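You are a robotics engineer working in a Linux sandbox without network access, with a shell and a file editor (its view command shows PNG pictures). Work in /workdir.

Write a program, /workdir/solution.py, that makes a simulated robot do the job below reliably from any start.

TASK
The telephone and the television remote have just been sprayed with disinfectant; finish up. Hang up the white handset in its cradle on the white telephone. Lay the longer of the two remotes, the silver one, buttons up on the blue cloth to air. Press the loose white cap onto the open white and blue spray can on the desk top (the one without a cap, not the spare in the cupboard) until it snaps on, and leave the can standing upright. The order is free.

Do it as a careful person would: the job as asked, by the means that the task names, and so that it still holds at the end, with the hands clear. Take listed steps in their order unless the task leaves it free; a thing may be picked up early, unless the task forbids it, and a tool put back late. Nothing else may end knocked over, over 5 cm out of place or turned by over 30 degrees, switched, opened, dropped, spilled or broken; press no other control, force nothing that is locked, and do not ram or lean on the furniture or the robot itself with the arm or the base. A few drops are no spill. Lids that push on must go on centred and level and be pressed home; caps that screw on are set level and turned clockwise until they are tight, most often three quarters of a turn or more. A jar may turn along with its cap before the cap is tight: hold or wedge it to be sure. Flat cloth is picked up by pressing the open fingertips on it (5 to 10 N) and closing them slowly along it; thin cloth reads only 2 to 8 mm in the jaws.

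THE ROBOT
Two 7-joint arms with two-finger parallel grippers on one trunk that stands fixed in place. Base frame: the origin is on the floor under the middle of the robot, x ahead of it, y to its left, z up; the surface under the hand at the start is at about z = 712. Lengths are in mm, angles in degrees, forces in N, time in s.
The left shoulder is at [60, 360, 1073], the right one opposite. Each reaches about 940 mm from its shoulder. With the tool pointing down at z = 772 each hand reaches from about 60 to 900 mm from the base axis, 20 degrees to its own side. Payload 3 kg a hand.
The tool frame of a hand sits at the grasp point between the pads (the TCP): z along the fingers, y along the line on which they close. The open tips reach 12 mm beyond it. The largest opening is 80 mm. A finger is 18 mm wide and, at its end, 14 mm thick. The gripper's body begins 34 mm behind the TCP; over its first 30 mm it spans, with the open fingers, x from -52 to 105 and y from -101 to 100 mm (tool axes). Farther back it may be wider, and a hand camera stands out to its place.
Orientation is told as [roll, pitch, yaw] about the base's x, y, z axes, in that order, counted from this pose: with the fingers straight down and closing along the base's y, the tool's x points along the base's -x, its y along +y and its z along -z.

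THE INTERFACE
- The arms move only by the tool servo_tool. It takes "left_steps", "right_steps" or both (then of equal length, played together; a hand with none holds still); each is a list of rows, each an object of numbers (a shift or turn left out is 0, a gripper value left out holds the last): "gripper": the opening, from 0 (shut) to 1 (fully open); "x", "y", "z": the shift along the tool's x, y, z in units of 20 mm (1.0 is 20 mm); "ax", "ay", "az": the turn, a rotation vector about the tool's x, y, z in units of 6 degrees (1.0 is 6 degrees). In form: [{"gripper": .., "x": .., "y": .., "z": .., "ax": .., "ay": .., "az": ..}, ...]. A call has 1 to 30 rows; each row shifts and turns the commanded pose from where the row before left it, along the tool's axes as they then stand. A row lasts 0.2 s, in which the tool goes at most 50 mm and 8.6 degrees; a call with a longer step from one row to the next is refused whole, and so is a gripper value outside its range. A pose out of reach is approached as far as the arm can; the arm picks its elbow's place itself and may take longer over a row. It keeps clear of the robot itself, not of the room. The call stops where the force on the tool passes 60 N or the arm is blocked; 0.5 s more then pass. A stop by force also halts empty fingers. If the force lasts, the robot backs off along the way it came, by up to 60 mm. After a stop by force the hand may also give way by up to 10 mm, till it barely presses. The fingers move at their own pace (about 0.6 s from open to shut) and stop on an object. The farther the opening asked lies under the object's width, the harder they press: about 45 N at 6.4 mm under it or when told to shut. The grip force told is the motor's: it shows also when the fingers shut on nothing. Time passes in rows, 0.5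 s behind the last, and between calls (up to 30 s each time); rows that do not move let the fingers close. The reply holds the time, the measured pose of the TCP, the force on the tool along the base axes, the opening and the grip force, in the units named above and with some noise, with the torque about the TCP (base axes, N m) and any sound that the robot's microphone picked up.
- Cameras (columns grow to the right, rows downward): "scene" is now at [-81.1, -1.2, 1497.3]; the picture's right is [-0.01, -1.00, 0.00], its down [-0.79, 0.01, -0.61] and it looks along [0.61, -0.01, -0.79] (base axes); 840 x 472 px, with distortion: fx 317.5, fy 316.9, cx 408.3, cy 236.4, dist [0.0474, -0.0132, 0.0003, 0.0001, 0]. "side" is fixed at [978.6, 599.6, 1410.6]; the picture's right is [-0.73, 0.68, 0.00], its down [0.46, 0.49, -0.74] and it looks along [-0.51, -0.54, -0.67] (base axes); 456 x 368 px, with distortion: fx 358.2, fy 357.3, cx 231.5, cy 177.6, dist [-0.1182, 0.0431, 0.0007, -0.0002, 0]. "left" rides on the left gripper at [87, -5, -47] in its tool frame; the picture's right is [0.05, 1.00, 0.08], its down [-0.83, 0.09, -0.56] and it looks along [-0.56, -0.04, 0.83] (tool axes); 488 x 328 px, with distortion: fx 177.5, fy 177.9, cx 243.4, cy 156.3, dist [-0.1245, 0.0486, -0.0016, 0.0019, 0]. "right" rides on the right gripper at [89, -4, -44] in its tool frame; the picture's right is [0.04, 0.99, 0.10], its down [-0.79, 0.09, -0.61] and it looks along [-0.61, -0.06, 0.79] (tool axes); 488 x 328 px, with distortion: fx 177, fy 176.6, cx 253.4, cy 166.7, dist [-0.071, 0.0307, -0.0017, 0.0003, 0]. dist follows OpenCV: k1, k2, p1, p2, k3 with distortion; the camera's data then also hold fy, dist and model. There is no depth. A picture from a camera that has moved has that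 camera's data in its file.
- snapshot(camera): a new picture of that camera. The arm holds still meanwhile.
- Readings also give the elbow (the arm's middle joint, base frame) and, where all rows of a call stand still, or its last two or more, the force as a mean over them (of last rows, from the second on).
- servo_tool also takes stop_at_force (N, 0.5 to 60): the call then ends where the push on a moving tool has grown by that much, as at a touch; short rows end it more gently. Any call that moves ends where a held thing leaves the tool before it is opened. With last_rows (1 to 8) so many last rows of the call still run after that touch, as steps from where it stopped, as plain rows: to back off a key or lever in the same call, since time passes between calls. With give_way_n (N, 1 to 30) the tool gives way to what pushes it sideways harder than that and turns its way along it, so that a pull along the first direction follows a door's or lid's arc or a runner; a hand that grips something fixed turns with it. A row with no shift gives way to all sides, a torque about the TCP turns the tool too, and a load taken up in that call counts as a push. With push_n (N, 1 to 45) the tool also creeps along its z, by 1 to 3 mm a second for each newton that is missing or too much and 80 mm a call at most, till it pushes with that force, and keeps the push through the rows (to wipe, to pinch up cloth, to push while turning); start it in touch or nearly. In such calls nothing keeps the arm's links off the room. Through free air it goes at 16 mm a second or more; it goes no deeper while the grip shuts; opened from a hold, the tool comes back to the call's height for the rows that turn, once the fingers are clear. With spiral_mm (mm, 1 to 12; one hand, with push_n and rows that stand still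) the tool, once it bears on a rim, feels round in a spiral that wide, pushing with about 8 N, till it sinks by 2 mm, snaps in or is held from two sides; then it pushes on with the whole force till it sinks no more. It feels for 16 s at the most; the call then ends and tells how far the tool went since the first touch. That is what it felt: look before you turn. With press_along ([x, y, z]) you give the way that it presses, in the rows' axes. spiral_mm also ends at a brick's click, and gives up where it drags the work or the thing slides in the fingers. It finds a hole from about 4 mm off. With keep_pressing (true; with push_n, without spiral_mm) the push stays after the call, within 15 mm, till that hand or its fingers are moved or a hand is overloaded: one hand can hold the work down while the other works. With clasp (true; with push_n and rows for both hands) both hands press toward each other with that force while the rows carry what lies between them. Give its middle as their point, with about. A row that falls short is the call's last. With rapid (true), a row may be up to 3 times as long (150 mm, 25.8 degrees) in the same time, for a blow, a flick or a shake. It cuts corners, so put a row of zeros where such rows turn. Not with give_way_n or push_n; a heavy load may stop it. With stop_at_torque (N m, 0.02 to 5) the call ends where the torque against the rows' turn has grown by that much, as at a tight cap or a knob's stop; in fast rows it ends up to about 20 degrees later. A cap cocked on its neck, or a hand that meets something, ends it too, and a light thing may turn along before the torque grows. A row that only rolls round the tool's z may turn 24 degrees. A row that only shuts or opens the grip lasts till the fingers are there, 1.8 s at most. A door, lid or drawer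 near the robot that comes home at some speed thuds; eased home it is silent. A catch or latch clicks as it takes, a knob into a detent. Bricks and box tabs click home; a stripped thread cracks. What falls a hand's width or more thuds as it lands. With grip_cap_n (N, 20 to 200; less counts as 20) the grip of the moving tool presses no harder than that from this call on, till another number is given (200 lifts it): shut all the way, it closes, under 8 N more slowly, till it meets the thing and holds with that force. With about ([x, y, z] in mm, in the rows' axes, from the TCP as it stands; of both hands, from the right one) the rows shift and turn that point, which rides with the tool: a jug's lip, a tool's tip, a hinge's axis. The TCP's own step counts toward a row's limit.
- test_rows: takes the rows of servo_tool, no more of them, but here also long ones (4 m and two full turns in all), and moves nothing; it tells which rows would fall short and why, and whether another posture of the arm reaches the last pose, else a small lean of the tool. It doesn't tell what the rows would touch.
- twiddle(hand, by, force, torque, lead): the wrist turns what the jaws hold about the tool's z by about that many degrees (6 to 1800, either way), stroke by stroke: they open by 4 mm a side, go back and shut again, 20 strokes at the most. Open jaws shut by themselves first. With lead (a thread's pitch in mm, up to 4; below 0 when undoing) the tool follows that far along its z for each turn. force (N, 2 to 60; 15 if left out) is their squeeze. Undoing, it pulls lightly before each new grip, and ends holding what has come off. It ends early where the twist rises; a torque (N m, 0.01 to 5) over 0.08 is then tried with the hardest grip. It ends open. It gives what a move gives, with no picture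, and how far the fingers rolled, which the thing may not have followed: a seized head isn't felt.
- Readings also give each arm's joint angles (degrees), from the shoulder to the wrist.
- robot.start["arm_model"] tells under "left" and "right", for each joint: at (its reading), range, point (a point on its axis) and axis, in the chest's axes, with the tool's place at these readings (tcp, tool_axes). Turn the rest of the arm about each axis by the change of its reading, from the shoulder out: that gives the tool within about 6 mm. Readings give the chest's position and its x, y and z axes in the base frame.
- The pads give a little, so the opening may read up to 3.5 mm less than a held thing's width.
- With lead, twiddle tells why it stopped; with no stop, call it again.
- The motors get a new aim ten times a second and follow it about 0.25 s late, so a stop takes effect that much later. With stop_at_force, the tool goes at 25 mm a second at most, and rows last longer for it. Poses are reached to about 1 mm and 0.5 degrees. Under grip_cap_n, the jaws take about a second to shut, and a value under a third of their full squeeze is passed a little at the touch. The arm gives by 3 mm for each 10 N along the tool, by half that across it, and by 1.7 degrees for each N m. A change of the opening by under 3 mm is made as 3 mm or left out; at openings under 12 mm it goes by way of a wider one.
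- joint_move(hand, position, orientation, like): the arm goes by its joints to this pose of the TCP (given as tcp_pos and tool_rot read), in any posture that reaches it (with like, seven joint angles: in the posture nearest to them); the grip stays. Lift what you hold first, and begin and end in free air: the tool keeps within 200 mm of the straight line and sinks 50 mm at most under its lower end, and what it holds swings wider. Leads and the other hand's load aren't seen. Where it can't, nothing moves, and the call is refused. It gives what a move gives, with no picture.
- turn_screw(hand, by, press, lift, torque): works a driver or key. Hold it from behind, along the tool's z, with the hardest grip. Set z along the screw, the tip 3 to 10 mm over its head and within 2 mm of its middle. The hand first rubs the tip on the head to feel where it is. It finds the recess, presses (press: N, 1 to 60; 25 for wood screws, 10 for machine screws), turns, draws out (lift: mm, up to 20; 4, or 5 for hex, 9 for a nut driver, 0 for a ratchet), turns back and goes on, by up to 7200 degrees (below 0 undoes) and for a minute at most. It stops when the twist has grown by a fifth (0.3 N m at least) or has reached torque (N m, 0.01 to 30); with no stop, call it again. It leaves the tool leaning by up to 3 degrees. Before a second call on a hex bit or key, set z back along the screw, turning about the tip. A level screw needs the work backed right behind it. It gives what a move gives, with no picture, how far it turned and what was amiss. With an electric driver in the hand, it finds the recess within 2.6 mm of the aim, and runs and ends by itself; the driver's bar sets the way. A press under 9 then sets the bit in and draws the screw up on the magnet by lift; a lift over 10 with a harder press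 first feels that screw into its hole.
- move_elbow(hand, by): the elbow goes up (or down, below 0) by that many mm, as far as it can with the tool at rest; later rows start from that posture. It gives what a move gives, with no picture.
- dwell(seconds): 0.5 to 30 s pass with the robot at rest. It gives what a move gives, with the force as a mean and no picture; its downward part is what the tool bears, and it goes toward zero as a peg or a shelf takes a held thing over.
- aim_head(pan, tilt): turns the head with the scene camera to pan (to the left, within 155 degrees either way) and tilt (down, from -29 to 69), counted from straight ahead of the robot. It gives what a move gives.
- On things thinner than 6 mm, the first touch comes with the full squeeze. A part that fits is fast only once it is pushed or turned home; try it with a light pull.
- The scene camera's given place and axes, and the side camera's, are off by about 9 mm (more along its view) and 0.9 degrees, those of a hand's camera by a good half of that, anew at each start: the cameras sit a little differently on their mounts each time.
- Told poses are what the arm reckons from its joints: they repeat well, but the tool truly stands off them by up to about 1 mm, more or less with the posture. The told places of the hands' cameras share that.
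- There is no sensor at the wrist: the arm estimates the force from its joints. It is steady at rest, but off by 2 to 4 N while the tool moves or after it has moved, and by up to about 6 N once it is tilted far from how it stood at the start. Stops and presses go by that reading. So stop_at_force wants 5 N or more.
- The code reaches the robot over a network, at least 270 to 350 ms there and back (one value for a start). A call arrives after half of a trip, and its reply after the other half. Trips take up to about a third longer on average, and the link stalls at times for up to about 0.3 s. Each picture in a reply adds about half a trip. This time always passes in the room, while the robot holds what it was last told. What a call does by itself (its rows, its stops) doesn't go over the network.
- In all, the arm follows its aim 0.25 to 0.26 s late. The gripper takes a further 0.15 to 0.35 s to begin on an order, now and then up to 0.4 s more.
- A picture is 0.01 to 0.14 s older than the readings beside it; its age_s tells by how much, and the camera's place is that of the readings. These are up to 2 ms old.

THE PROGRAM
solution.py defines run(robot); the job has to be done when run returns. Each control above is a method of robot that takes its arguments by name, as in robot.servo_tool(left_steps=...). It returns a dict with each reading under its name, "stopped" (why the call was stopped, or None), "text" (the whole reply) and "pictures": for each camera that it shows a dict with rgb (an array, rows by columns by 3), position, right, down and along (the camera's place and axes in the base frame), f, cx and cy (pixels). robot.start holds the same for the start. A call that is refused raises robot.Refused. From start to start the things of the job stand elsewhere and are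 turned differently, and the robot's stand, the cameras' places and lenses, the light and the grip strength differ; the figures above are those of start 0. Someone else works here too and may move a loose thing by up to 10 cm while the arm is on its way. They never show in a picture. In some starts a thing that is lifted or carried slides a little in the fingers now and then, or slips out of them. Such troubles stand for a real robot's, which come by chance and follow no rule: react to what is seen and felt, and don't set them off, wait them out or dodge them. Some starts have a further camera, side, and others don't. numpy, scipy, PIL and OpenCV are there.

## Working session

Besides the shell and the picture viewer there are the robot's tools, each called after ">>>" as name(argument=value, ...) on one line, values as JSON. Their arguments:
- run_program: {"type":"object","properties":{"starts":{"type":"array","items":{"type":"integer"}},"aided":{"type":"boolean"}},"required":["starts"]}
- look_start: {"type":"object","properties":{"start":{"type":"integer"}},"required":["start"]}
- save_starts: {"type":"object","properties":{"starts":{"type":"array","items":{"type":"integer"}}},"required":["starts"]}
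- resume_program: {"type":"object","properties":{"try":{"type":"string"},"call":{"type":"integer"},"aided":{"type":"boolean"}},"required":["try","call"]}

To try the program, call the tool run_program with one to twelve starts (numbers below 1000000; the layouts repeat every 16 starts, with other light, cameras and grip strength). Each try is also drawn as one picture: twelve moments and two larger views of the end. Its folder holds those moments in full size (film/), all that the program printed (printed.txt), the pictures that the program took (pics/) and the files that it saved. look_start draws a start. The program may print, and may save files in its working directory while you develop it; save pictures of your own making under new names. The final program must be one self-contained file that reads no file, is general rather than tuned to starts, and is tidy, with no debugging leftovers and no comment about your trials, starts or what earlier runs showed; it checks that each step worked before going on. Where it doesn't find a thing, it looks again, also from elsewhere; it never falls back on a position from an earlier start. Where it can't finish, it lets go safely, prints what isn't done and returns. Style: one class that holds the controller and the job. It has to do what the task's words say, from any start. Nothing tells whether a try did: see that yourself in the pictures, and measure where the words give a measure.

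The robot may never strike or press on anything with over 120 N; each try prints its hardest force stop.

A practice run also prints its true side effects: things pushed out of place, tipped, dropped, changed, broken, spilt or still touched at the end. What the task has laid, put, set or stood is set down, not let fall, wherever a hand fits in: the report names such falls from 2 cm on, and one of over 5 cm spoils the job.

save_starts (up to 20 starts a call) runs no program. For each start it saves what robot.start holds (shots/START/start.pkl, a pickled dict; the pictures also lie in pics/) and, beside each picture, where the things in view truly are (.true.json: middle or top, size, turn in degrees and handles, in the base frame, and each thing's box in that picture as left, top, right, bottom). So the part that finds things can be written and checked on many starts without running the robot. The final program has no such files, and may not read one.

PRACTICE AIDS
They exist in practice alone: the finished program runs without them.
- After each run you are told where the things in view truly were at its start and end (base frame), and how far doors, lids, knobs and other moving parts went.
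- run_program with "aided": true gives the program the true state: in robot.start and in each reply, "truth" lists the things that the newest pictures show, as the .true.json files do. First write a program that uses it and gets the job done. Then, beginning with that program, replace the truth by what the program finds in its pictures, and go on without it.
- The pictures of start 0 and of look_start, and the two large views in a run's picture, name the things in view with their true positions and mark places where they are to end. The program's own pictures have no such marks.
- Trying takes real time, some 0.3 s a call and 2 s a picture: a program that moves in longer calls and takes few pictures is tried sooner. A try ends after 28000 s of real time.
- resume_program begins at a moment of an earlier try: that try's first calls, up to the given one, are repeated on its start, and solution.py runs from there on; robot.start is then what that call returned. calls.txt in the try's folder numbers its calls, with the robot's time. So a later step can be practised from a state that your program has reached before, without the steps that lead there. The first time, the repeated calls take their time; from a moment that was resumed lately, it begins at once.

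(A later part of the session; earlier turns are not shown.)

```bash
cd /workdir && cat dev/p4.py
```

```text
# ---------------------------------------------------------------- the job

STEPS = {"handset": "hanging up the handset", "cap": "capping the spray can",
         "remote": "laying the remote on the cloth"}
BASE_OF = {"handset": "phone", "cap": "can", "remote": "cloth"}
SEATS = {"phone": CRADLE, "can": CAP_SEAT, "cloth": BOUNDS["cloth"][1] * UP}
PARKED = {hand: tool_pose([330, 600 * side, 1150], 0) for hand, side in SIDE.items()}
SURVEY = [(-80, 260, 0, 10), (90, 220, -90, 25), (70, 20, -175, 35), (-120, 20, -60, 0)]  # x, y, yaw, pitch
TRIES = 7


class DeskJob:
    """The controller and the job. A step that goes wrong raises RuntimeError and is tried anew."""

    def __init__(self, robot):
        self.robot = robot
        self.now = robot.start
        self.heard = ""
        self.mounts = {}
        self.desk, self.scale = 750.0, 1.06
        self.middle = np.array([650.0, 0.0, self.desk])
        self.things = {}
        self.clutter = np.zeros((0, 3))
        self.load = None

    def run(self):
        undone = list(STEPS)
        if self.keep_trying(self.get_bearings, 2):
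            undone = [kind for kind in STEPS if not self.keep_trying(partial(self.work_on, kind), TRIES)]
        self.withdraw()
        print("Not done: " + "; ".join(STEPS[kind] for kind in undone) if undone else "All done.")

    def keep_trying(self, step, tries):
        """Repeat a step till it reports success. It is told whether the try before went wrong."""
        troubled = False
        for _ in range(tries):
            try:
                if step(troubled):
                    return True
                troubled = False
            except (RuntimeError, self.robot.Refused) as trouble:
                print(f"Trouble: {trouble}")
                self.withdraw()
                troubled = True
        return False

    # ------------------------------------------------------------ moving

    def call(self, control, **arguments):
        self.now = getattr(self.robot, control)(**arguments)
        self.heard += f" {self.now.get('heard') or ''}"
        if self.load and self.now[f"{self.load.hand}_gripper_width"] < 10:
            kind, self.load = self.load.held.kind, None
            raise RuntimeError(f"the {kind} slipped out of the fingers")

    def pose(self, hand):
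        return tool_pose(self.now[f"{hand}_tcp_pos"], *self.now[f"{hand}_tool_rot"][::-1])

    def travel_height(self):
        return self.desk + BOUNDS["can"][1, 2] * self.scale + 75

    def move(self, hand, goal, step=45.0, touch=None):
        """Go to a pose in rows of at most step mm. With touch, stop at that force and return True."""
        start = self.pose(hand)
        swing = np.linalg.norm(angles_of(hand, goal) - angles_of(hand, start))
        count = max(np.linalg.norm(goal.pos - start.pos) / step, swing / 7.5)
        shares = np.linspace(0, 1, int(count * (1 if touch else 1.5)) + 2)
        poses = between(hand, start, goal, shares if touch else shares ** 2 * (3 - 2 * shares))
        rows = rows_through([start, *(drawn_in(hand, pose, FULL_STRETCH + 1) for pose in poses[1:])])
        for first in range(0, len(rows), 30):
            self.call("servo_tool", **{f"{hand}_steps": rows[first:first + 30]},
                      **({"stop_at_force": touch} if touch else {}))
            if self.now["stopped"]:
                if touch and "as much as was asked" in self.now["stopped"]:
                    return True
                raise RuntimeError(self.now["stopped"])
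        self.call("dwell", seconds=0.5)
        miss = relative(drawn_in(hand, goal, FULL_STRETCH + 1), self.pose(hand))
        if np.linalg.norm(miss.pos) > 12 or np.linalg.norm(turn_of(miss.axes)) > 5:
            raise RuntimeError(f"the {hand} hand did not get where it was sent")
        return False

    def ease_to(self, hand, goal):
        """Go to a pose among the things, where nothing should be touched on the way."""
        if self.move(hand, goal, step=10, touch=10):
            raise RuntimeError(f"the {hand} hand met something on its way")

    def rise(self, hand):
        if self.pose(hand).pos[2] < self.travel_height() - 10:
            self.move(hand, at_height(self.pose(hand), self.travel_height()), step=30)

    def travel(self, hand, goal):
        """Take the empty hand over the things to a high pose, with the other hand out of the way."""
        self.park(OTHER[hand])
        self.rise(hand)
        self.move(hand, drawn_in(hand, goal))

    def park(self, hand):
        if np.linalg.norm(self.pose(hand).pos - PARKED[hand].pos) > 20:
            self.rise(hand)
            self.move(hand, PARKED[hand])

    def set_opening(self, hand, opening):
        self.call("servo_tool", **{f"{hand}_steps": [{"gripper": min(opening / FULL_OPENING, 1.0)}]})

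    def press(self, hand, force, rows=({"z": 0.0},) * 3):
        """Push straight down with this force, through the rows."""
        down = self.pose(hand).axes.T @ -UP
        self.call("servo_tool", **{f"{hand}_steps": list(rows)}, push_n=force, press_along=down.tolist())

    def can_follow(self, hand, waypoints):
        poses = [self.pose(hand)]
        for waypoint in waypoints:
            legs = between(hand, poses[-1], waypoint, np.linspace(0.2, 1, 5))
            poses += [drawn_in(hand, pose, FULL_STRETCH + 1) for pose in legs]
        return "fall short" not in self.robot.test_rows(**{f"{hand}_steps": rows_through(poses)})["text"]

    def withdraw(self):
        """Put back whatever is still held, and park both hands."""
        for action in (self.put_back, self.let_go, *(partial(self.park, hand) for hand in [*SIDE] * 2)):
            try:
                action()
            except (RuntimeError, self.robot.Refused) as trouble:
                print(f"Trouble while withdrawing: {trouble}")

    # ------------------------------------------------------------ looking

    def look(self, camera):
        """A new view, with the robot's own parts masked."""
        view = make_view(camera, self.robot.snapshot(camera=camera)["pictures"][camera])
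        remount(view, self.mounts.get(camera, np.zeros(6)))
        for hand in SIDE:
            pose = self.pose(hand)
            boxes = finger_boxes(self.now[f"{hand}_gripper_width"]) + ([PALM] if hand == camera else HAND_BOXES)
            for box in boxes:
                blank(view, pose.pos + box_points(box, 1.5 if self.mounts else 6) @ pose.axes.T)
            if hand != camera:
                arm = arm_at(hand, pose)
                joints = [arm.flange, arm.wrist, self.now[f"{hand}_elbow"], SHOULDER[hand]]
                for ends in zip(joints, joints[1:]):
                    blank(view, np.vstack([box_points((end, end), 65) for end in ends]))
        return view

    def head_view(self, point):
        self.call("aim_head", pan=heading(point), tilt=47.0)
        self.call("dwell", seconds=0.5)
        return self.look("scene")

    def hand_view(self, hand, point, swing=0.0):
        """A view of a point from above, with the camera swung round it by this angle."""
        yaw = heading(point - SHOULDER[hand]) - SIDE[hand] * swing
        above = tool_pose(point - 30 * turn(UP * yaw)[:, 0], yaw, 15)
        self.travel(hand, drawn_in(hand, at_height(above, self.travel_height() + 15), EASY_STRETCH + 20))
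        return self.look(hand)

    def views_of(self, point):
        """Views of a point from three sides by the nearer hand, and one from the head."""
        hand = min(SIDE, key=lambda hand: max(level_distance(point, SHOULDER[hand]), 800)
                   + 0.1 * level_distance(point, self.pose(hand).pos))
        views = [self.hand_view(hand, point, swing) for swing in (110, 30, -60)]
        return views + [self.head_view(point)]

    def survey_views(self):
        for hand in SIDE:
            self.park(hand)
        views = [self.head_view(self.middle)]
        centre = np.array([340 + 0.4 * self.middle[0], 0.7 * self.middle[1], self.travel_height() + 15])
        for (hand, side), (x, y, yaw, pitch) in product(SIDE.items(), SURVEY):
            self.travel(hand, tool_pose(centre + [x, side * y, 0], side * yaw, pitch))
            views.append(self.look(hand))
        return views

    def whole_desk(self, step=4.0):
        return grid(self.middle, (400, 640), step, self.desk)

    def spot_cloth(self):
        """Find the cloth from the head and from a hand; the two sight lines give its height."""
        sights = []
        for aside in (0, 300, -300):
            head = self.head_view(self.middle + [0, aside, 0])
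            cloth = find_cloth([head], self.whole_desk(), self.scale)
            if cloth:
                hand = self.hand_view("left", cloth.pos + [60, 100 + aside / 4, 0], 70)
                again = find_cloth([hand], grid(cloth.pos, (300, 300), 4, self.desk), self.scale)
                if again:
                    sights = [(head.pos, cloth.pos), (hand.pos, again.pos)]
                    break
                self.park("left")
        if not sights:
            raise RuntimeError("the blue cloth is not to be seen")
        across = [np.eye(3) - np.outer(unit(end - eye), unit(end - eye)) for eye, end in sights]
        return np.linalg.solve(sum(across), sum(matrix @ eye for matrix, (eye, _) in zip(across, sights)))

    def get_bearings(self, _troubled):
        """Measure the cameras' mounts, the desk's height and the workplace's scale; find the things."""
        for hand in SIDE:
            self.park(hand)
        cloth = self.spot_cloth()
        self.middle, self.desk = cloth + [200, -150, 0], float(np.clip(cloth[2], 620, 870))
        views = self.survey_views()
        pairs = match_patches(views, self.whole_desk(1.5) + UP * 12)
        if len(pairs) < 60:
            raise RuntimeError("the cameras' pictures don't match up")
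        self.mounts = solve_mounts(views, pairs)
        self.desk = lowest_level(views, pairs, self.desk)
        sized = [self.find(kind, views, self.whole_desk(), growth=0.05) for kind in ("handset", "phone", "cap")]
        if not any(sized):
            raise RuntimeError("none of the white things is to be seen")
        self.scale = float(np.median([thing.scale for thing in sized if thing]))
        self.take_stock(views, [*STEPS, *BASE_OF.values()])
        print("DEBUG", cloth, self.desk, self.scale, [(t.pos[2], t.scale) for t in sized if t])
        return True

    def take_stock(self, views, kinds):
        """Find these things anywhere on the desk, along with what stands and lies in the way."""
        desk = self.whole_desk()
        for kind in kinds:
            self.things[kind] = self.find(kind, views, desk)
        self.things["green can"] = next(iter(candidates(views, "green can", desk, self.scale)), None)
        known = [thing for thing in self.things.values() if thing and thing.kind != "black can"]
        for number, can in enumerate(candidates(views, "black can", desk, self.scale)):
            apart = all(gap_between(thing, box_of(thing), can.pos[None]) > 60 for thing in known)
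            self.things[f"black can {number}"] = can if apart and can.likeness > 0.12 else None
        light, _ = top_view(views, desk + UP * 8)
        self.clutter = desk[binary_opening(light > 0.35, iterations=4)][::5] + UP * 8

    def find(self, kind, views, area, growth=0.0):
        """Search an area of the desk for a thing; None if it isn't there."""
        if kind == "cloth":
            return find_cloth(views, area, self.scale)
        moves = freedoms(shift=10, rise=0.7, yaw=0 if kind in ROUND else 5, growth=growth)
        fits = [fit_outline(views, guess, moves) for guess in candidates(views, kind, area, self.scale)]
        best = max(fits, key=lambda fit: fit.support * np.sqrt(fit.likeness), default=None)
        print("DEBUG find", kind, [(f.pos.round(1).tolist(), round(f.support, 2), round(float(f.likeness), 2)) for f in fits if f is best or f.support > 0.35])
        if best is None or best.support < 0.47:
            return None
        return fit_outline(views, right_way_round(views, best), moves, (3, 2))

    def follow(self, thing, views, support=0.45):
        """A thing's pose anew, if the views show it about where it was; else None."""
        if thing.kind == "cloth":
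            return find_cloth(views, grid(thing.pos, (260, 260), 4, self.desk), self.scale)
        spatial = len(views) > 1
        fit = fit_outline(views, thing, freedoms(shift=3, rise=1.5 * spatial, tilt=0.7 * spatial,
                                                 yaw=0 if thing.kind in ROUND else 1.5), (8, 5, 3, 2, 2))
        print("DEBUG follow", thing.kind, fit.pos.round(1), (fit.pos - thing.pos).round(1), round(heading(fit.axes[:, 0]), 1), "lean", round(lean_of(fit), 1), round(fit.support, 2), fit.seen)
        return fit if fit.support > support else None

    def locate(self, *kinds):
        """Look afresh at these things; search nearby, then the whole desk, for any that has gone."""
        views, aim = [], None
        for kind in kinds:
            last, found = self.things.get(kind), None
            if last:
                if aim is None or level_distance(aim, last.pos) > 120:
                    views, aim = self.views_of(last.pos), last.pos
                found = self.follow(last, views) or self.find(kind, views, grid(last.pos, (230, 230), 4, self.desk))
            self.things[kind] = found
            if not found:
                views, aim = self.survey_views(), None
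                self.take_stock(views, [kind])
            if not self.things[kind]:
                raise RuntimeError(f"the {kind} is not to be seen")
            if kind == "remote":
                self.things[kind].buttons_up = shows_buttons(views, self.things[kind])
            views = [without(view, self.things[kind]) for view in views]

    # ------------------------------------------------------------ planning

    def obstacles(self, kind):
        return [surface_of(thing) for thing in self.things.values() if thing and thing.kind not in (kind, "cloth")]

    def goals_of(self, thing):
        """The poses in which a thing may end, each with a cost."""
        base = levelled(self.things[BASE_OF[thing.kind]])
        seat = changed(thing, pos=placed(base, SEATS[base.kind]), axes=base.axes, cost=0.0, base=base.kind)
        if thing.kind == "handset":
            return [seat]
        if thing.kind == "cap":
            return [changed(seat, axes=turn(UP * yaw)) for yaw in range(0, 360, 20)]
        for hand in SIDE:
            self.park(hand)
        around = grid(base.pos + [80, 0, 0], (160, 200), 4, self.desk + 10)
        light, blue = top_view([self.head_view(base.pos)], around)
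        cord = around[(light > 0.45) & (blue < 0.15)]
        cord = cord[[gap_between(thing, box_of(thing), point[None]) > 15 for point in cord]]
        goals = []
        for x, y, yaw in product((0, -14, 14), (0, -14, 14), range(0, 360, 15)):
            goal = changed(seat, pos=seat.pos + [x, y, 0], axes=base.axes @ turn(UP * yaw))
            crowding = max(20 - gap_between(goal, box_of(goal), cord), 0)
            goal.cost = (x * x + y * y) / 60 + (wrap(yaw - 45, 90) / 30) ** 2 + (crowding / 3) ** 2
            goals.append(goal)
        return sorted(goals, key=lambda goal: goal.cost)

    def stops_for(self, handset, seat, obstacles):
        """Poses on the bare desk, among the things and within the cord's reach, to leave the handset in."""
        socket = placed(self.things["phone"], CORD_SOCKET)
        slack = max(level_distance(socket, placed(handset, CORD_PLUG)), 330 * self.scale)
        cans = np.array([thing.pos for thing in self.things.values() if thing and thing.kind in CAN_FRONT])
        clutter = self.clutter[[gap_between(handset, box_of(handset), point[None]) > 30 for point in self.clutter]]
        taken = np.vstack([*obstacles, clutter, surface_of(self.things["cloth"] or handset)])
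        spread = np.vstack([surface_of(self.things[kind]) for kind in [*STEPS, *BASE_OF.values()] if self.things[kind]])
        region = cv2.convexHull(spread[:, :2].astype(np.float32))
        stops = []
        for pos, yaw in product(grid(handset.pos, (330, 390), 30, self.desk).reshape(-1, 3), range(0, 360, 20)):
            stop = changed(handset, pos=pos, axes=turn(UP * yaw) @ handset.axes, base=None)
            cord = np.linspace(socket, placed(stop, CORD_PLUG), 15)
            if (cv2.pointPolygonTest(region, pos[:2], False) > 0 and level_distance(cord[0], cord[-1]) < slack
                    and cdist(cord, cans.reshape(-1, 3)).min(initial=500) > 55
                    and gap_between(stop, box_of(stop), taken) > 12):
                left_to_turn = np.linalg.norm(turn_of(relative(seat, stop).axes))
                stop.cost = (22 + (level_distance(pos, handset.pos) + level_distance(pos, seat.pos)) / 60
                             + (left_to_turn / 45) ** 2)
                stops.append(stop)
        return stops

    def plan(self, kind):
        """The next move of a thing: to its goal, or else to a better place to take it from."""
        thing, obstacles = levelled(self.things[kind]), self.obstacles(kind)
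        goals, grasps = self.goals_of(thing), workable(thing, grasps_of(thing), obstacles)
        ways = transfers(thing, grasps, goals, obstacles)
        if kind == "handset" and not (ways and ways[0].cost < 30):
            stops = self.stops_for(thing, goals[0], obstacles)
            everything = np.vstack(obstacles)
            near = [stop for stop in stops if level_distance(stop.pos, thing.pos) < 220
                    and stop.axes[:, 0] @ thing.axes[:, 0] > 0.4 and slides_freely(thing, stop, everything)]
            ways += relays(thing, varied(grasps, 2), stops, goals[0], obstacles)
            ways += relays(thing, workable(thing, presses_on(thing), obstacles), near, goals[0], obstacles)
        for way in sorted(ways, key=lambda way: way.cost)[:60]:
            grasp = way.grasp
            start, end = carried(thing, grasp), carried(way.goal, grasp)
            high = [at_height(pose, self.travel_height()) for pose in (start, end)]
            if grasp.width:
                waypoints = [high[0], start, *high, end]
            elif way_is_clear(grasp.hand, start, end, relative(grasp, relative(thing, thing)), 46, obstacles, 3):
                waypoints = [high[0], start, end, high[1]]
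            else:
                continue
            self.park(OTHER[grasp.hand])
            ok = self.can_follow(grasp.hand, waypoints)
            print("DEBUG plan", kind, ok, grasp.hand, "cost", round(way.cost), "at", grasp.pos.round(), grasp.width, angles_of(grasp.hand, start).round(), angles_of(grasp.hand, end).round(), "to", way.goal.pos.round(), way.goal.base, round(arm_at(grasp.hand, start).stretch), round(arm_at(grasp.hand, end).stretch))
            if ok:
                return way
        raise RuntimeError(f"neither hand has a free way to move the {kind}")

    # ------------------------------------------------------------ handling

    def work_on(self, kind, troubled):
        """Make one move toward a step's end, look at the outcome, and tell whether the step is done."""
        base = BASE_OF[kind]
        if troubled or not (self.things[kind] and self.things[base] and self.things[kind].sure):
            self.locate(kind, base)
            if self.is_done(kind):
                return True
        way = self.plan(kind)
        self.approach(kind, way.grasp)
        if way.grasp.width:
            self.take(kind, way.grasp)
            self.put(way.goal)
        else:
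            self.slide(kind, way)
        self.locate(*([kind, base] if way.goal.base else [kind]))
        return self.is_done(kind)

    def is_done(self, kind):
        thing, base = self.things[kind], levelled(self.things[BASE_OF[kind]])
        off = thing.pos - placed(base, SEATS[base.kind])
        print("DEBUG done?", kind, off.round(1), round(lean_of(thing), 1), getattr(thing, "home", None), getattr(thing, "buttons_up", None))
        if np.hypot(*off[:2]) > (35 if kind == "remote" else 6) or abs(off[2]) > 5 or lean_of(thing) > 5:
            return False
        return thing.buttons_up if kind == "remote" else getattr(thing, "home", False)

    def approach(self, kind, grasp):
        """Bring the hand to just over a grasp, checking on the way that the thing is still there."""
        hand = grasp.hand
        self.travel(hand, at_height(carried(levelled(self.things[kind]), grasp), self.travel_height()))
        self.set_opening(hand, grasp.opening)
        for height in (90, 35, 22):
            seen = self.follow(self.things[kind], [self.look(hand)], 0.35)
            if not seen:
                raise RuntimeError(f"the {kind} is no longer where it was")
            self.things[kind] = seen
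            self.ease_to(hand, raised(carried(levelled(seen), grasp), height))

    def slide(self, kind, way):
        """Draw a thing over the desk under the fingertips."""
        hand = way.grasp.hand
        if not self.move(hand, raised(carried(levelled(self.things[kind]), way.grasp), -6), step=3, touch=5):
            raise RuntimeError(f"the fingertips missed the {kind}")
        start = self.pose(hand)
        end = at_height(carried(way.goal, way.grasp), start.pos[2])
        self.press(hand, 9, rows_through(between(hand, start, end, np.linspace(0, 1, 31))))
        self.things[kind] = way.goal
        self.rise(hand)
        self.set_opening(hand, FULL_OPENING)

    def take(self, kind, grasp):
        hand, thing = grasp.hand, levelled(self.things[kind])
        self.ease_to(hand, carried(thing, grasp))
        self.set_opening(hand, 0)
        held = relative(self.pose(hand), thing)
        self.load = Record(hand=hand, opening=grasp.opening, held=changed(held, pos=held.pos * [1, 0, 1]),
                           origin=changed(thing, base=None))
        print("DEBUG take", kind, self.now[f"{hand}_gripper_width"], round(grasp.width, 1), self.now[f"{hand}_finger_force"], relative(carried(thing, grasp), self.pose(hand)).pos.round(1))
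        if abs(self.now[f"{hand}_gripper_width"] - grasp.width) > 6:
            self.let_go()
            raise RuntimeError(f"the fingers did not close properly on the {kind}")

    def let_go(self):
        if self.load:
            load, self.load = self.load, None
            self.things[load.held.kind] = carried(self.pose(load.hand), load.held)
            self.set_opening(load.hand, load.opening)
            self.move(load.hand, raised(self.pose(load.hand), 40), step=10)
            self.rise(load.hand)
            self.set_opening(load.hand, FULL_OPENING)

    def put_back(self):
        if self.load:
            self.put(self.load.origin)

    def tool_for(self, goal):
        """The tool pose that brings the held thing to this pose."""
        return carried(goal, relative(self.load.held, Record(pos=np.zeros(3), axes=np.eye(3))))

    def check_load(self, view):
        """Measure how the held thing now sits in the fingers."""
        tool = self.pose(self.load.hand)
        x, y, z = tool.axes.T
        still = np.zeros(3)
        moves = [np.r_[shift, spin, 0] for shift, spin in
                 ((4 * x, still), (0.8 * y, still), (4 * z, still), (still, 1.5 * y), (still, 0.7 * z))]
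        fits = []
        for along, out in product((0, -6, 6), (0, 6)):
            guess = carried(tool, changed(self.load.held, pos=self.load.held.pos + [along, 0, out]))
            fits.append(relative(tool, fit_outline([view], guess, moves, (5, 4, 3, 2, 2))))
        best = max(fits, key=lambda fit: fit.support - 0.01 * np.linalg.norm(fit.pos - self.load.held.pos))
        print("DEBUG load", (best.pos - self.load.held.pos).round(1), turn_of(best.axes @ self.load.held.axes.T).round(1), round(best.support, 2), round(fits[0].support, 2))
        if best.support > 0.4:
            self.load.held = best

    def carry_over(self, goal, clearance):
        """Lift the held thing as little as will clear everything, and carry it over its goal."""
        hand, held = self.load.hand, self.load.held
        start, end, obstacles = self.pose(hand), self.tool_for(goal), self.obstacles(held.kind)
        z = max(start.pos[2] + 45, end.pos[2] + clearance, self.desk + (150 if held.kind == "handset" else 0))
        while z < self.travel_height() and not way_is_clear(
                hand, at_height(start, z), at_height(end, z), held, self.load.opening, obstacles, 25):
            z += 15
        self.move(hand, raised(start, 30), step=8)
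        self.move(hand, at_height(start, z), step=20)
        self.move(hand, at_height(end, z), step=25)

    def line_up(self, goal, height):
        """Bring the held thing to this height over its goal, by a new look at both; returns the goal."""
        hand = self.load.hand
        view = self.look(hand)
        self.check_load(view)
        if goal.base == "can":
            before = self.things["can"]
            can = self.follow(before, [without(view, carried(self.pose(hand), self.load.held))], 0.3)
            if not can:
                raise RuntimeError("the can is no longer where it was")
            self.things["can"], goal = can, changed(goal, pos=goal.pos + can.pos - before.pos)
        self.ease_to(hand, self.tool_for(raised(goal, height)))
        return goal

    def put(self, goal):
        """Carry the held thing to a goal, set it down by touch, press it home and let go."""
        hand, kind = self.load.hand, self.load.held.kind
        last_look = 16 + (self.scale * (BOUNDS["can"][1, 2] - CAP_SEAT[2]) if goal.base == "can" else 8)
        self.carry_over(goal, last_look + 25)
        goal = self.line_up(goal, last_look + 10)
        for _ in range(3):
            goal = self.line_up(goal, last_look - 6)
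            self.heard = ""
            touched = self.move(hand, self.tool_for(raised(goal, -8)), step=2.5, touch=5)
            short = carried(self.pose(hand), self.load.held).pos[2] - goal.pos[2]
            if touched and short < 12:
                self.press(hand, 7)
                short = carried(self.pose(hand), self.load.held).pos[2] - goal.pos[2]
            print("DEBUG put", kind, touched, (carried(self.pose(hand), self.load.held).pos - goal.pos).round(1), self.now[f"{hand}_force"], self.heard.split())
            if touched and (short < 5 or "click" in self.heard):
                break
            self.move(hand, self.tool_for(raised(goal, max(short, 0) + last_look)), step=8)
        else:
            if goal.base in ("phone", "can"):
                raise RuntimeError(f"the {kind} does not go into its seat")
        if goal.base == "can":
            self.snap_on(hand)
        self.let_go()
        self.things[kind].home = ("snap" if kind == "cap" else "click") in self.heard

    def snap_on(self, hand):
        for force in (14, 20, 26, 32, 38, 45):
            if "snap" not in self.heard:
                self.press(hand, force)
                print("DEBUG press", force, self.pose(hand).pos, self.now[f"{hand}_force"], self.heard.split())


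def run(robot):
    DeskJob(robot).run()
```

```bash
cd /workdir && cat dev/p1.py
```

```text
"""Hang up the handset, lay the long remote on the cloth and snap the cap onto the spray can.

The robot surveys the desk with its head and both hand cameras, works out from these pictures how
the cameras truly sit, and finds each thing by fitting its outline. Lengths are in mm, angles in
degrees, forces in N; places are in the base frame unless said otherwise.
"""
from functools import partial
from itertools import product
from types import SimpleNamespace as Record

import cv2
import numpy as np
from scipy.ndimage import binary_opening, gaussian_filter1d, label, maximum_filter
from scipy.optimize import least_squares
from scipy.spatial.distance import cdist
from scipy.spatial.transform import Rotation

UP = np.array([0.0, 0.0, 1.0])
TOOL_DOWN = np.diag([-1.0, 1.0, -1.0])
SIDE = {"left": 1, "right": -1}
OTHER = {"left": "right", "right": "left"}
FULL_OPENING = 80.0
OFF_PICTURE = -99.0


# ---------------------------------------------------------------- geometry

def unit(vectors):
    return vectors / np.maximum(np.linalg.norm(vectors, axis=-1, keepdims=True), 1e-9)


def wrap(angle, period=360.0):
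    return (angle + period / 2) % period - period / 2


def turn(vector):
    """The rotation matrix of a rotation vector."""
    return cv2.Rodrigues(np.radians(np.asarray(vector, float)))[0]


def turn_of(matrix):
    return Rotation.from_matrix(matrix).as_rotvec(degrees=True)


def heading(vector):
    return float(np.degrees(np.arctan2(vector[1], vector[0])))


def changed(record, **fields):
    return Record(**{**vars(record), **fields})


def placed(thing, points):
    """Points of a thing's model, in the base frame."""
    return thing.pos + thing.scale * np.asarray(points, float) @ thing.axes.T


def raised(pose, height):
    return changed(pose, pos=pose.pos + UP * height)


def at_height(pose, z):
    return raised(pose, z - pose.pos[2])


def relative(frame, pose):
    """A pose as seen from another."""
    return changed(pose, pos=(pose.pos - frame.pos) @ frame.axes, axes=frame.axes.T @ pose.axes)


def carried(frame, pose):
    """A pose given relative to another, in the base frame."""
    return changed(pose, pos=frame.pos + frame.axes @ pose.pos, axes=frame.axes @ pose.axes)


def level_distance(a, b):
    return float(np.linalg.norm(a[:2] - b[:2]))


def lean_of(thing):
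    return float(np.degrees(np.arccos(np.clip(thing.axes[2, 2], -1, 1))))


def levelled(thing):
    return changed(thing, axes=turn(UP * heading(thing.axes[:, 0])))


def grid(middle, half, step, z):
    """A level grid of points, with x along its rows and y along its columns."""
    xs, ys = (np.arange(middle[i] - half[i], middle[i] + half[i] + 1e-6, step) for i in (0, 1))
    x, y = np.meshgrid(xs, ys, indexing="ij")
    return np.stack([x, y, np.full(x.shape, float(z))], -1)


def spacing_of(plane):
    return plane[1, 0, 0] - plane[0, 0, 0]


# ---------------------------------------------------------------- shapes
# A shape is a list of convex parts. Its origin is under its middle, its x along its length.
# The sizes are nominal: the scale of the workplace is measured.

def slab(half_x, half_y, corner, levels, at=(0, 0)):
    """A block with round corners; levels are (z, inset)."""
    angles = np.radians(np.add.outer(np.arange(4) * 90, np.linspace(0, 90, 9)).ravel())
    rim = np.c_[np.cos(angles), np.sin(angles)]
    centres = np.repeat([[1, 1], [-1, 1], [-1, -1], [1, -1]], 9, 0) * [half_x - corner, half_y - corner]
    return np.vstack([np.c_[centres + rim * (corner - inset) + at, np.full(36, z)] for z, inset in levels])


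def lathe(levels, at=(0, 0)):
    """A round body; levels are (z, radius)."""
    return slab(0, 0, 0, [(z, -radius) for z, radius in levels], at)


def bar(sections):
    """The pieces of a rounded bar; sections are (x, half width, lowest z, highest z)."""
    angles = np.radians(np.arange(0, 360, 15))
    y, z = (np.sign(c) * abs(c) ** 0.7 for c in (np.cos(angles), np.sin(angles)))
    rings = [np.c_[np.full(24, x), y * half, (low + high) / 2 + z * (high - low) / 2]
             for x, half, low, high in sections]
    return [np.vstack(pair) for pair in zip(rings, rings[1:])]


HALF_HANDSET = [(0, 19.6, 21.6, 43), (30, 19.5, 21, 43), (45, 21.7, 20.7, 43), (60, 24.6, 18, 43),
                (75, 25.9, 14, 42), (86, 23.4, 14.4, 39.5), (92, 19, 17.7, 35.5), (95.3, 11, 22, 27.6)]
CLOTH_SIDE = 145.0
CRADLE = np.array([0.6, 44.0, 32.0])
CAP_SEAT = np.array([0.0, 0.0, 139.0])
CORD_SOCKET, CORD_PLUG = (-105, -12, 0), (-105, 0, 0)
SHAPES = {
    "handset": bar([(-x, *rest) for x, *rest in HALF_HANDSET[:0:-1]] + HALF_HANDSET)
    + [lathe([(0, 21.5), (5, 24), (22, 25.8)], (x, 0)) for x in (-66.6, 66.6)],
    "phone": [slab(102.2, 79, 26, [(5.4, 1), (27.5, 0), (32, 2.3)])]
    + [lathe([(32, 30), (40, 30)], CRADLE[:2] + (x, 0)) for x in (-68, 68)],
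    "remote": [slab(101.2, 23, 18, [(2, 3), (8, 0), (18, 0), (22, 1.3)])],
    "cap": [lathe([(0, 27.8), (40, 27.1), (43, 26.4)])],
    "can": [lathe([(0, 31), (132, 31), (139, 29)]), lathe([(139, 24), (146, 23.3), (153, 15), (159, 16)]),
            lathe([(159, 8.5), (176, 7.6)])],
    "green can": [lathe([(0, 31), (147, 31)])],
    "black can": [lathe([(0, 30), (168, 30)])],
    "cloth": [slab(CLOTH_SIDE / 2, CLOTH_SIDE / 2, 2, [(0, 0), (3, 0)])],
}
BOUNDS = {kind: np.array([np.vstack(parts).min(0), np.vstack(parts).max(0)]) for kind, parts in SHAPES.items()}
ROUND = ("cap", "can", "green can", "black can")
DARK_BANDS = {"can": [(-1, 14), (92, 135)]}
CAN_FRONT = {"can": [(25, 30), (50, 30), (80, 30), (103, 30), (122, 30), (146, 22), (167, 8)],
             "green can": [(z, 28) for z in (15, 50, 90, 120, 140)] + [(147, -22)],
             "black can": [(z, 22) for z in (12, 40, 70, 100, 130, 160)]}


# ---------------------------------------------------------------- pictures

def make_view(camera, picture):
    axes = Rotation.from_matrix(np.column_stack([picture[k] for k in ("right", "down", "along")])).as_matrix()
    pos = np.array(picture["position"], float)
    rgb = cv2.GaussianBlur(np.asarray(picture["rgb"], np.float32), (0, 0), 0.6)
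    return Record(camera=camera, rgb=rgb, grey=rgb.mean(2), told_pos=pos, told_axes=axes, pos=pos, axes=axes,
                  focal=np.array([picture["f"], picture.get("fy", picture["f"])], float),
                  centre=np.array([picture["cx"], picture["cy"]], float),
                  dist=np.array(picture.get("dist", np.zeros(5)), float),
                  clear=np.ones(rgb.shape[:2], np.float32))


def remount(view, offset):
    """Correct a view's pose by a shift and a turn in the camera's own axes."""
    view.pos = view.told_pos + view.told_axes @ offset[:3]
    view.axes = view.told_axes @ turn(offset[3:])


def project(view, points):
    local = (points - view.pos) @ view.axes
    depth = np.maximum(local[..., 2], 1e-3)
    x, y = np.clip(local[..., 0] / depth, -3, 3), np.clip(local[..., 1] / depth, -3, 3)
    k1, k2, p1, p2, k3 = view.dist
    r = x * x + y * y
    gain = 1 + r * (k1 + r * (k2 + r * k3))
    pixels = np.stack([x * gain + 2 * p1 * x * y + p2 * (r + 2 * x * x),
                       y * gain + p1 * (r + 2 * y * y) + 2 * p2 * x * y], -1) * view.focal + view.centre
    pixels[(depth < 4) | (r > 5) | (1 + 3 * k1 * r + 5 * k2 * r * r < 0.1)] = OFF_PICTURE
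    return pixels


def read(image, pixels):
    """An image's values at pixel positions; 0 outside it."""
    where = np.asarray(pixels, np.float32)
    flat = where.ndim == 2
    values = cv2.remap(image, where[None] if flat else where, None, cv2.INTER_LINEAR,
                       borderMode=cv2.BORDER_CONSTANT, borderValue=0)
    return values[0] if flat else values


def blank(view, points):
    """Mark the picture as blocked where the hull of these points lies."""
    pixels = project(view, points)
    pixels = pixels[pixels[:, 0] != OFF_PICTURE]
    if len(pixels) > 2:
        cv2.fillConvexPoly(view.clear, cv2.convexHull(pixels.astype(np.int32)), 0.0)


def match_patches(views, plane, half=9, reach=30):
    """Pairs of sights of one spot: the two views' numbers and the spot in each camera's axes."""
    step = spacing_of(plane)
    maps = []
    for view in views:
        pixels = project(view, plane)
        usable = (read(view.clear, pixels) > 0.99) & (unit(view.pos - plane)[..., 2] > 0.45)
        usable = cv2.erode(usable.astype(np.uint8), np.ones((2 * half + 3,) * 2, np.uint8), borderValue=0)
        maps.append((read(np.log(view.grey + 20), pixels), usable))
    pairs = []
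    for i, (image, usable) in enumerate(maps):
        corners = cv2.goodFeaturesToTrack(image, 150, 0.02, 10, mask=usable, blockSize=9)
        corners = [] if corners is None else corners.reshape(-1, 2).astype(int)
        for (col, row), j in product(corners, range(len(maps))):
            if j == i or not maps[j][1][row, col]:
                continue
            top, left = max(row - half - reach, 0), max(col - half - reach, 0)
            fit = cv2.matchTemplate(maps[j][0][top:row + half + reach + 1, left:col + half + reach + 1],
                                    image[row - half:row + half + 1, col - half:col + half + 1],
                                    cv2.TM_CCOEFF_NORMED)
            _, best, _, (c, r) = cv2.minMaxLoc(fit)
            near = fit[max(r - 1, 0):r + 2, max(c - 1, 0):c + 2].astype(float)
            fit[max(r - 3, 0):r + 4, max(c - 3, 0):c + 4] = 0
            r, c = top + r + half, left + c + half
            if best < 0.85 or near.size < 9 or 1 - fit.max() < 1.8 * (1 - best) or not maps[j][1][r, c]:
                continue
            cross = (near[2, 2] + near[0, 0] - near[0, 2] - near[2, 0]) / 4
            bend = np.array([[near[:, 1] @ [1, -2, 1], cross], [cross, near[1] @ [1, -2, 1]]])
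            if np.linalg.det(bend) > 1e-6:
                shift = np.linalg.solve(bend, [near[0, 1] - near[2, 1], near[1, 0] - near[1, 2]]) * step / 2
                pairs.append([i, j, *((plane[row, col] - views[i].pos) @ views[i].axes),
                              *((plane[r, c] + [*shift, 0] - views[j].pos) @ views[j].axes)])
    return np.array(pairs).reshape(-1, 8)


def solve_mounts(views, pairs):
    """The correction of each camera's mount that makes the paired sight lines meet."""
    first, second = pairs[:, :2].astype(int).T
    focal = np.array([view.focal[0] for view in views])
    noise = 0.25 * np.hypot(pairs[:, 4] / focal[first], pairs[:, 7] / focal[second])
    cameras = sorted({view.camera for view in views})
    likely = np.concatenate([np.array([4, 4, 8, 0.35, 0.35, 0.35]) * (1 if c in SIDE else 1.8) for c in cameras])

    def misses(offsets):
        for view in views:
            remount(view, offsets.reshape(-1, 6)[cameras.index(view.camera)])
        pos, axes = np.array([view.pos for view in views]), np.array([view.axes for view in views])
        a = np.einsum("nij,nj->ni", axes[first], pairs[:, 2:5])
        b = np.einsum("nij,nj->ni", axes[second], pairs[:, 5:])
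        across = unit(np.cross(pos[second] - pos[first], a + b))
        return np.r_[((a - b) * across).sum(1) / noise, offsets / likely]

    offsets = np.zeros(len(likely))
    for tolerance in (8, 3, 1):
        offsets = least_squares(misses, offsets, loss="cauchy", f_scale=tolerance, x_scale=likely).x
    return dict(zip(cameras, offsets.reshape(-1, 6)))


def lowest_level(views, pairs, guess):
    """The lowest height, near the guess, at which many paired sight lines meet."""
    feet, slopes = [], []
    for numbers, sights in ((pairs[:, 0], pairs[:, 2:5]), (pairs[:, 1], pairs[:, 5:])):
        eyes = np.array([views[int(n)].pos for n in numbers])
        rays = np.array([views[int(n)].axes @ sight for n, sight in zip(numbers, sights)])
        slopes.append(rays / rays[:, 2:])
        feet.append(eyes - slopes[-1] * eyes[:, 2:])
    spread = slopes[0] - slopes[1]
    heights = ((feet[1] - feet[0]) * spread).sum(1) / (spread * spread).sum(1)
    level = np.percentile([guess, *heights[abs(heights - guess) < 60]], 8)
    for width in (3, 2, 2, 1.5, 1.5):
        level = np.average(heights, weights=np.exp(-((heights - level) / width) ** 2) + 1e-30)
    return float(level)


# ---------------------------------------------------------------- outlines

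def outline(view, thing, spacing=3.0):
    """Model points on a thing's outline in a view, with their pixels and outward normals."""
    hulls, points, tangents, beyond = [], [], [], []
    for part in SHAPES[thing.kind]:
        local = (placed(thing, part) - view.pos) @ view.axes
        ahead = local[:, 2] > 4
        if ahead.sum() < 3:
            continue
        flat = local[ahead, :2] / local[ahead, 2:] * view.focal[0]
        order = cv2.convexHull(flat.astype(np.float32), returnPoints=False).ravel()
        corners, solid = flat[order], part[ahead][order]
        sides, solid_sides = np.roll(corners, -1, 0) - corners, np.roll(solid, -1, 0) - solid
        normals = unit(sides[:, ::-1] * [1, -1])
        lengths = np.linalg.norm(sides, axis=1)
        run = np.r_[0, np.cumsum(np.minimum(lengths, 300))]
        along = np.interp(np.arange(spacing / 2, run[-1], spacing), run, np.arange(len(run)))
        side, share = along.astype(int), (along % 1)[:, None]
        hulls.append((normals[lengths > 0.01], (normals * corners).sum(1)[lengths > 0.01]))
        points.append(solid[side] + share * solid_sides[side])
        tangents.append(unit(solid_sides[side]))
        beyond.append(corners[side] + share * sides[side] + 0.3 * normals[side])
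    if not hulls:
        return np.zeros((0, 3)), np.zeros((0, 2)), np.zeros((0, 2))
    points, tangents, beyond = np.vstack(points), np.vstack(tangents), np.vstack(beyond)
    keep = ~np.any([(beyond @ normals.T < limits).all(1) for normals, limits in hulls], 0)
    for low, high in DARK_BANDS.get(thing.kind, ()):
        keep &= (points[:, 2] < low) | (points[:, 2] > high)
    pixels = project(view, placed(thing, points[keep]))
    sides = project(view, placed(thing, points[keep] + 0.1 * tangents[keep])) - pixels
    return points[keep], pixels, unit(sides[:, ::-1] * [1, -1])


def find_edges(view, thing, search):
    """Where light turns to dark across the visible outline, within search mm of it."""
    points, pixels, normals = outline(view, thing)
    if not len(points):
        return None
    seen = (read(view.clear, pixels + 2 * normals) > 0.99) & (read(view.clear, pixels - 2 * normals) > 0.99)
    if seen.sum() < 8:
        return None
    points, pixels, normals = points[seen], pixels[seen], normals[seen]
    per_mm = view.focal[0] / np.linalg.norm(placed(thing, points) - view.pos, axis=1)
    span = np.clip(search * per_mm, 2.0, 40.0)[:, None]
    steps = np.arange(-np.ceil(span.max()) - 3, np.ceil(span.max()) + 3.1, 0.5)
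    across = pixels[:, None] + steps[None, :, None] * normals[:, None]
    aside = (normals[:, ::-1] * [1, -1])[:, None]
    profile = np.mean([read(view.grey, across + k * aside) for k in (-1, 0, 1)], 0)
    usable = gaussian_filter1d(np.min([read(view.clear, across + k * aside) for k in (-1, 1)], 0), 1.5) > 0.99
    fall = -2 * gaussian_filter1d(profile, 1.0, order=1)
    contrast = fall / (profile + 10) * usable
    peak = (fall >= np.roll(fall, 1, 1)) & (fall > np.roll(fall, -1, 1)) & (abs(steps) <= span)
    merit = np.where(peak, contrast, 0) * (1 - 0.6 * (steps / span) ** 2)
    row, best = np.arange(len(points)), np.clip(merit.argmax(1), 1, len(steps) - 2)
    before, at, after = (fall[row, best + k] for k in (-1, 0, 1))
    gap = steps[best] + 0.25 * (before - after) / np.minimum(before - 2 * at + after, -1e-6)
    weight = np.clip((contrast[row, best] - 0.03) / 0.12, 0, 1) * peak[row, best]
    return Record(points=points, pixels=pixels, normals=normals, gap=gap * (weight > 0), weight=weight,
                  noise=np.hypot(0.4, 0.35 * per_mm))


def nudged(thing, move):
    """A thing shifted (3 numbers), turned (3) and grown (1)."""
    return changed(thing, pos=thing.pos + move[:3], axes=turn(move[3:6]) @ thing.axes,
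                   scale=thing.scale * (1 + move[6]))


def fit_outline(views, thing, freedoms, searches=(12, 8, 5, 3, 2, 2)):
    """Fit a thing to the edges in the views. Each freedom is a move of a size to be expected.

    The result's support is the share of its visible outline that lies on an edge.
    """
    freedoms = np.asarray(freedoms, float)
    total = np.zeros(len(freedoms))
    for search in searches:
        slopes, gaps, weights, points = [], [], [], []
        trials = [nudged(thing, 0.01 * move) for move in freedoms]
        for view in views:
            edges = find_edges(view, thing, search)
            if edges is None:
                continue
            slope = np.array([((project(view, placed(trial, edges.points)) - edges.pixels) * edges.normals).sum(1)
                              for trial in trials]).T
            slopes.append(100 * slope / edges.noise[:, None])
            gaps.append(edges.gap / edges.noise)
            weights.append(edges.weight * (abs(slope) < 20).all(1))
            points.append(edges.points)
        if not gaps:
            return changed(thing, support=0.0, seen=0)
        slope, gap, weight = np.vstack(slopes), np.concatenate(gaps), np.concatenate(weights)
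        step = np.zeros(len(freedoms))
        for tolerance in np.geomspace(search, max(1.2, search / 4), 5):
            trust = 0.3 * weight / (1 + ((gap - slope @ step) / tolerance) ** 2) ** 2
            step = np.linalg.solve(slope.T @ (slope * trust[:, None]) + np.eye(len(step)),
                                   slope.T @ (trust * gap) - total)
        total += step
        thing = nudged(thing, step @ freedoms)
    on_edge = weight * (abs(gap - slope @ step) < 2)
    support = on_edge.mean()
    if thing.kind not in ROUND:
        lengthwise = np.vstack(points)[:, 0] / BOUNDS[thing.kind][1, 0]
        ends = [np.mean([*on_edge[end], support, support]) for end in (lengthwise > 0.85, lengthwise < -0.85)]
        support = min(support, (support + min(ends) + 0.15) / 2)
    return changed(thing, support=float(support), seen=len(gap))
```

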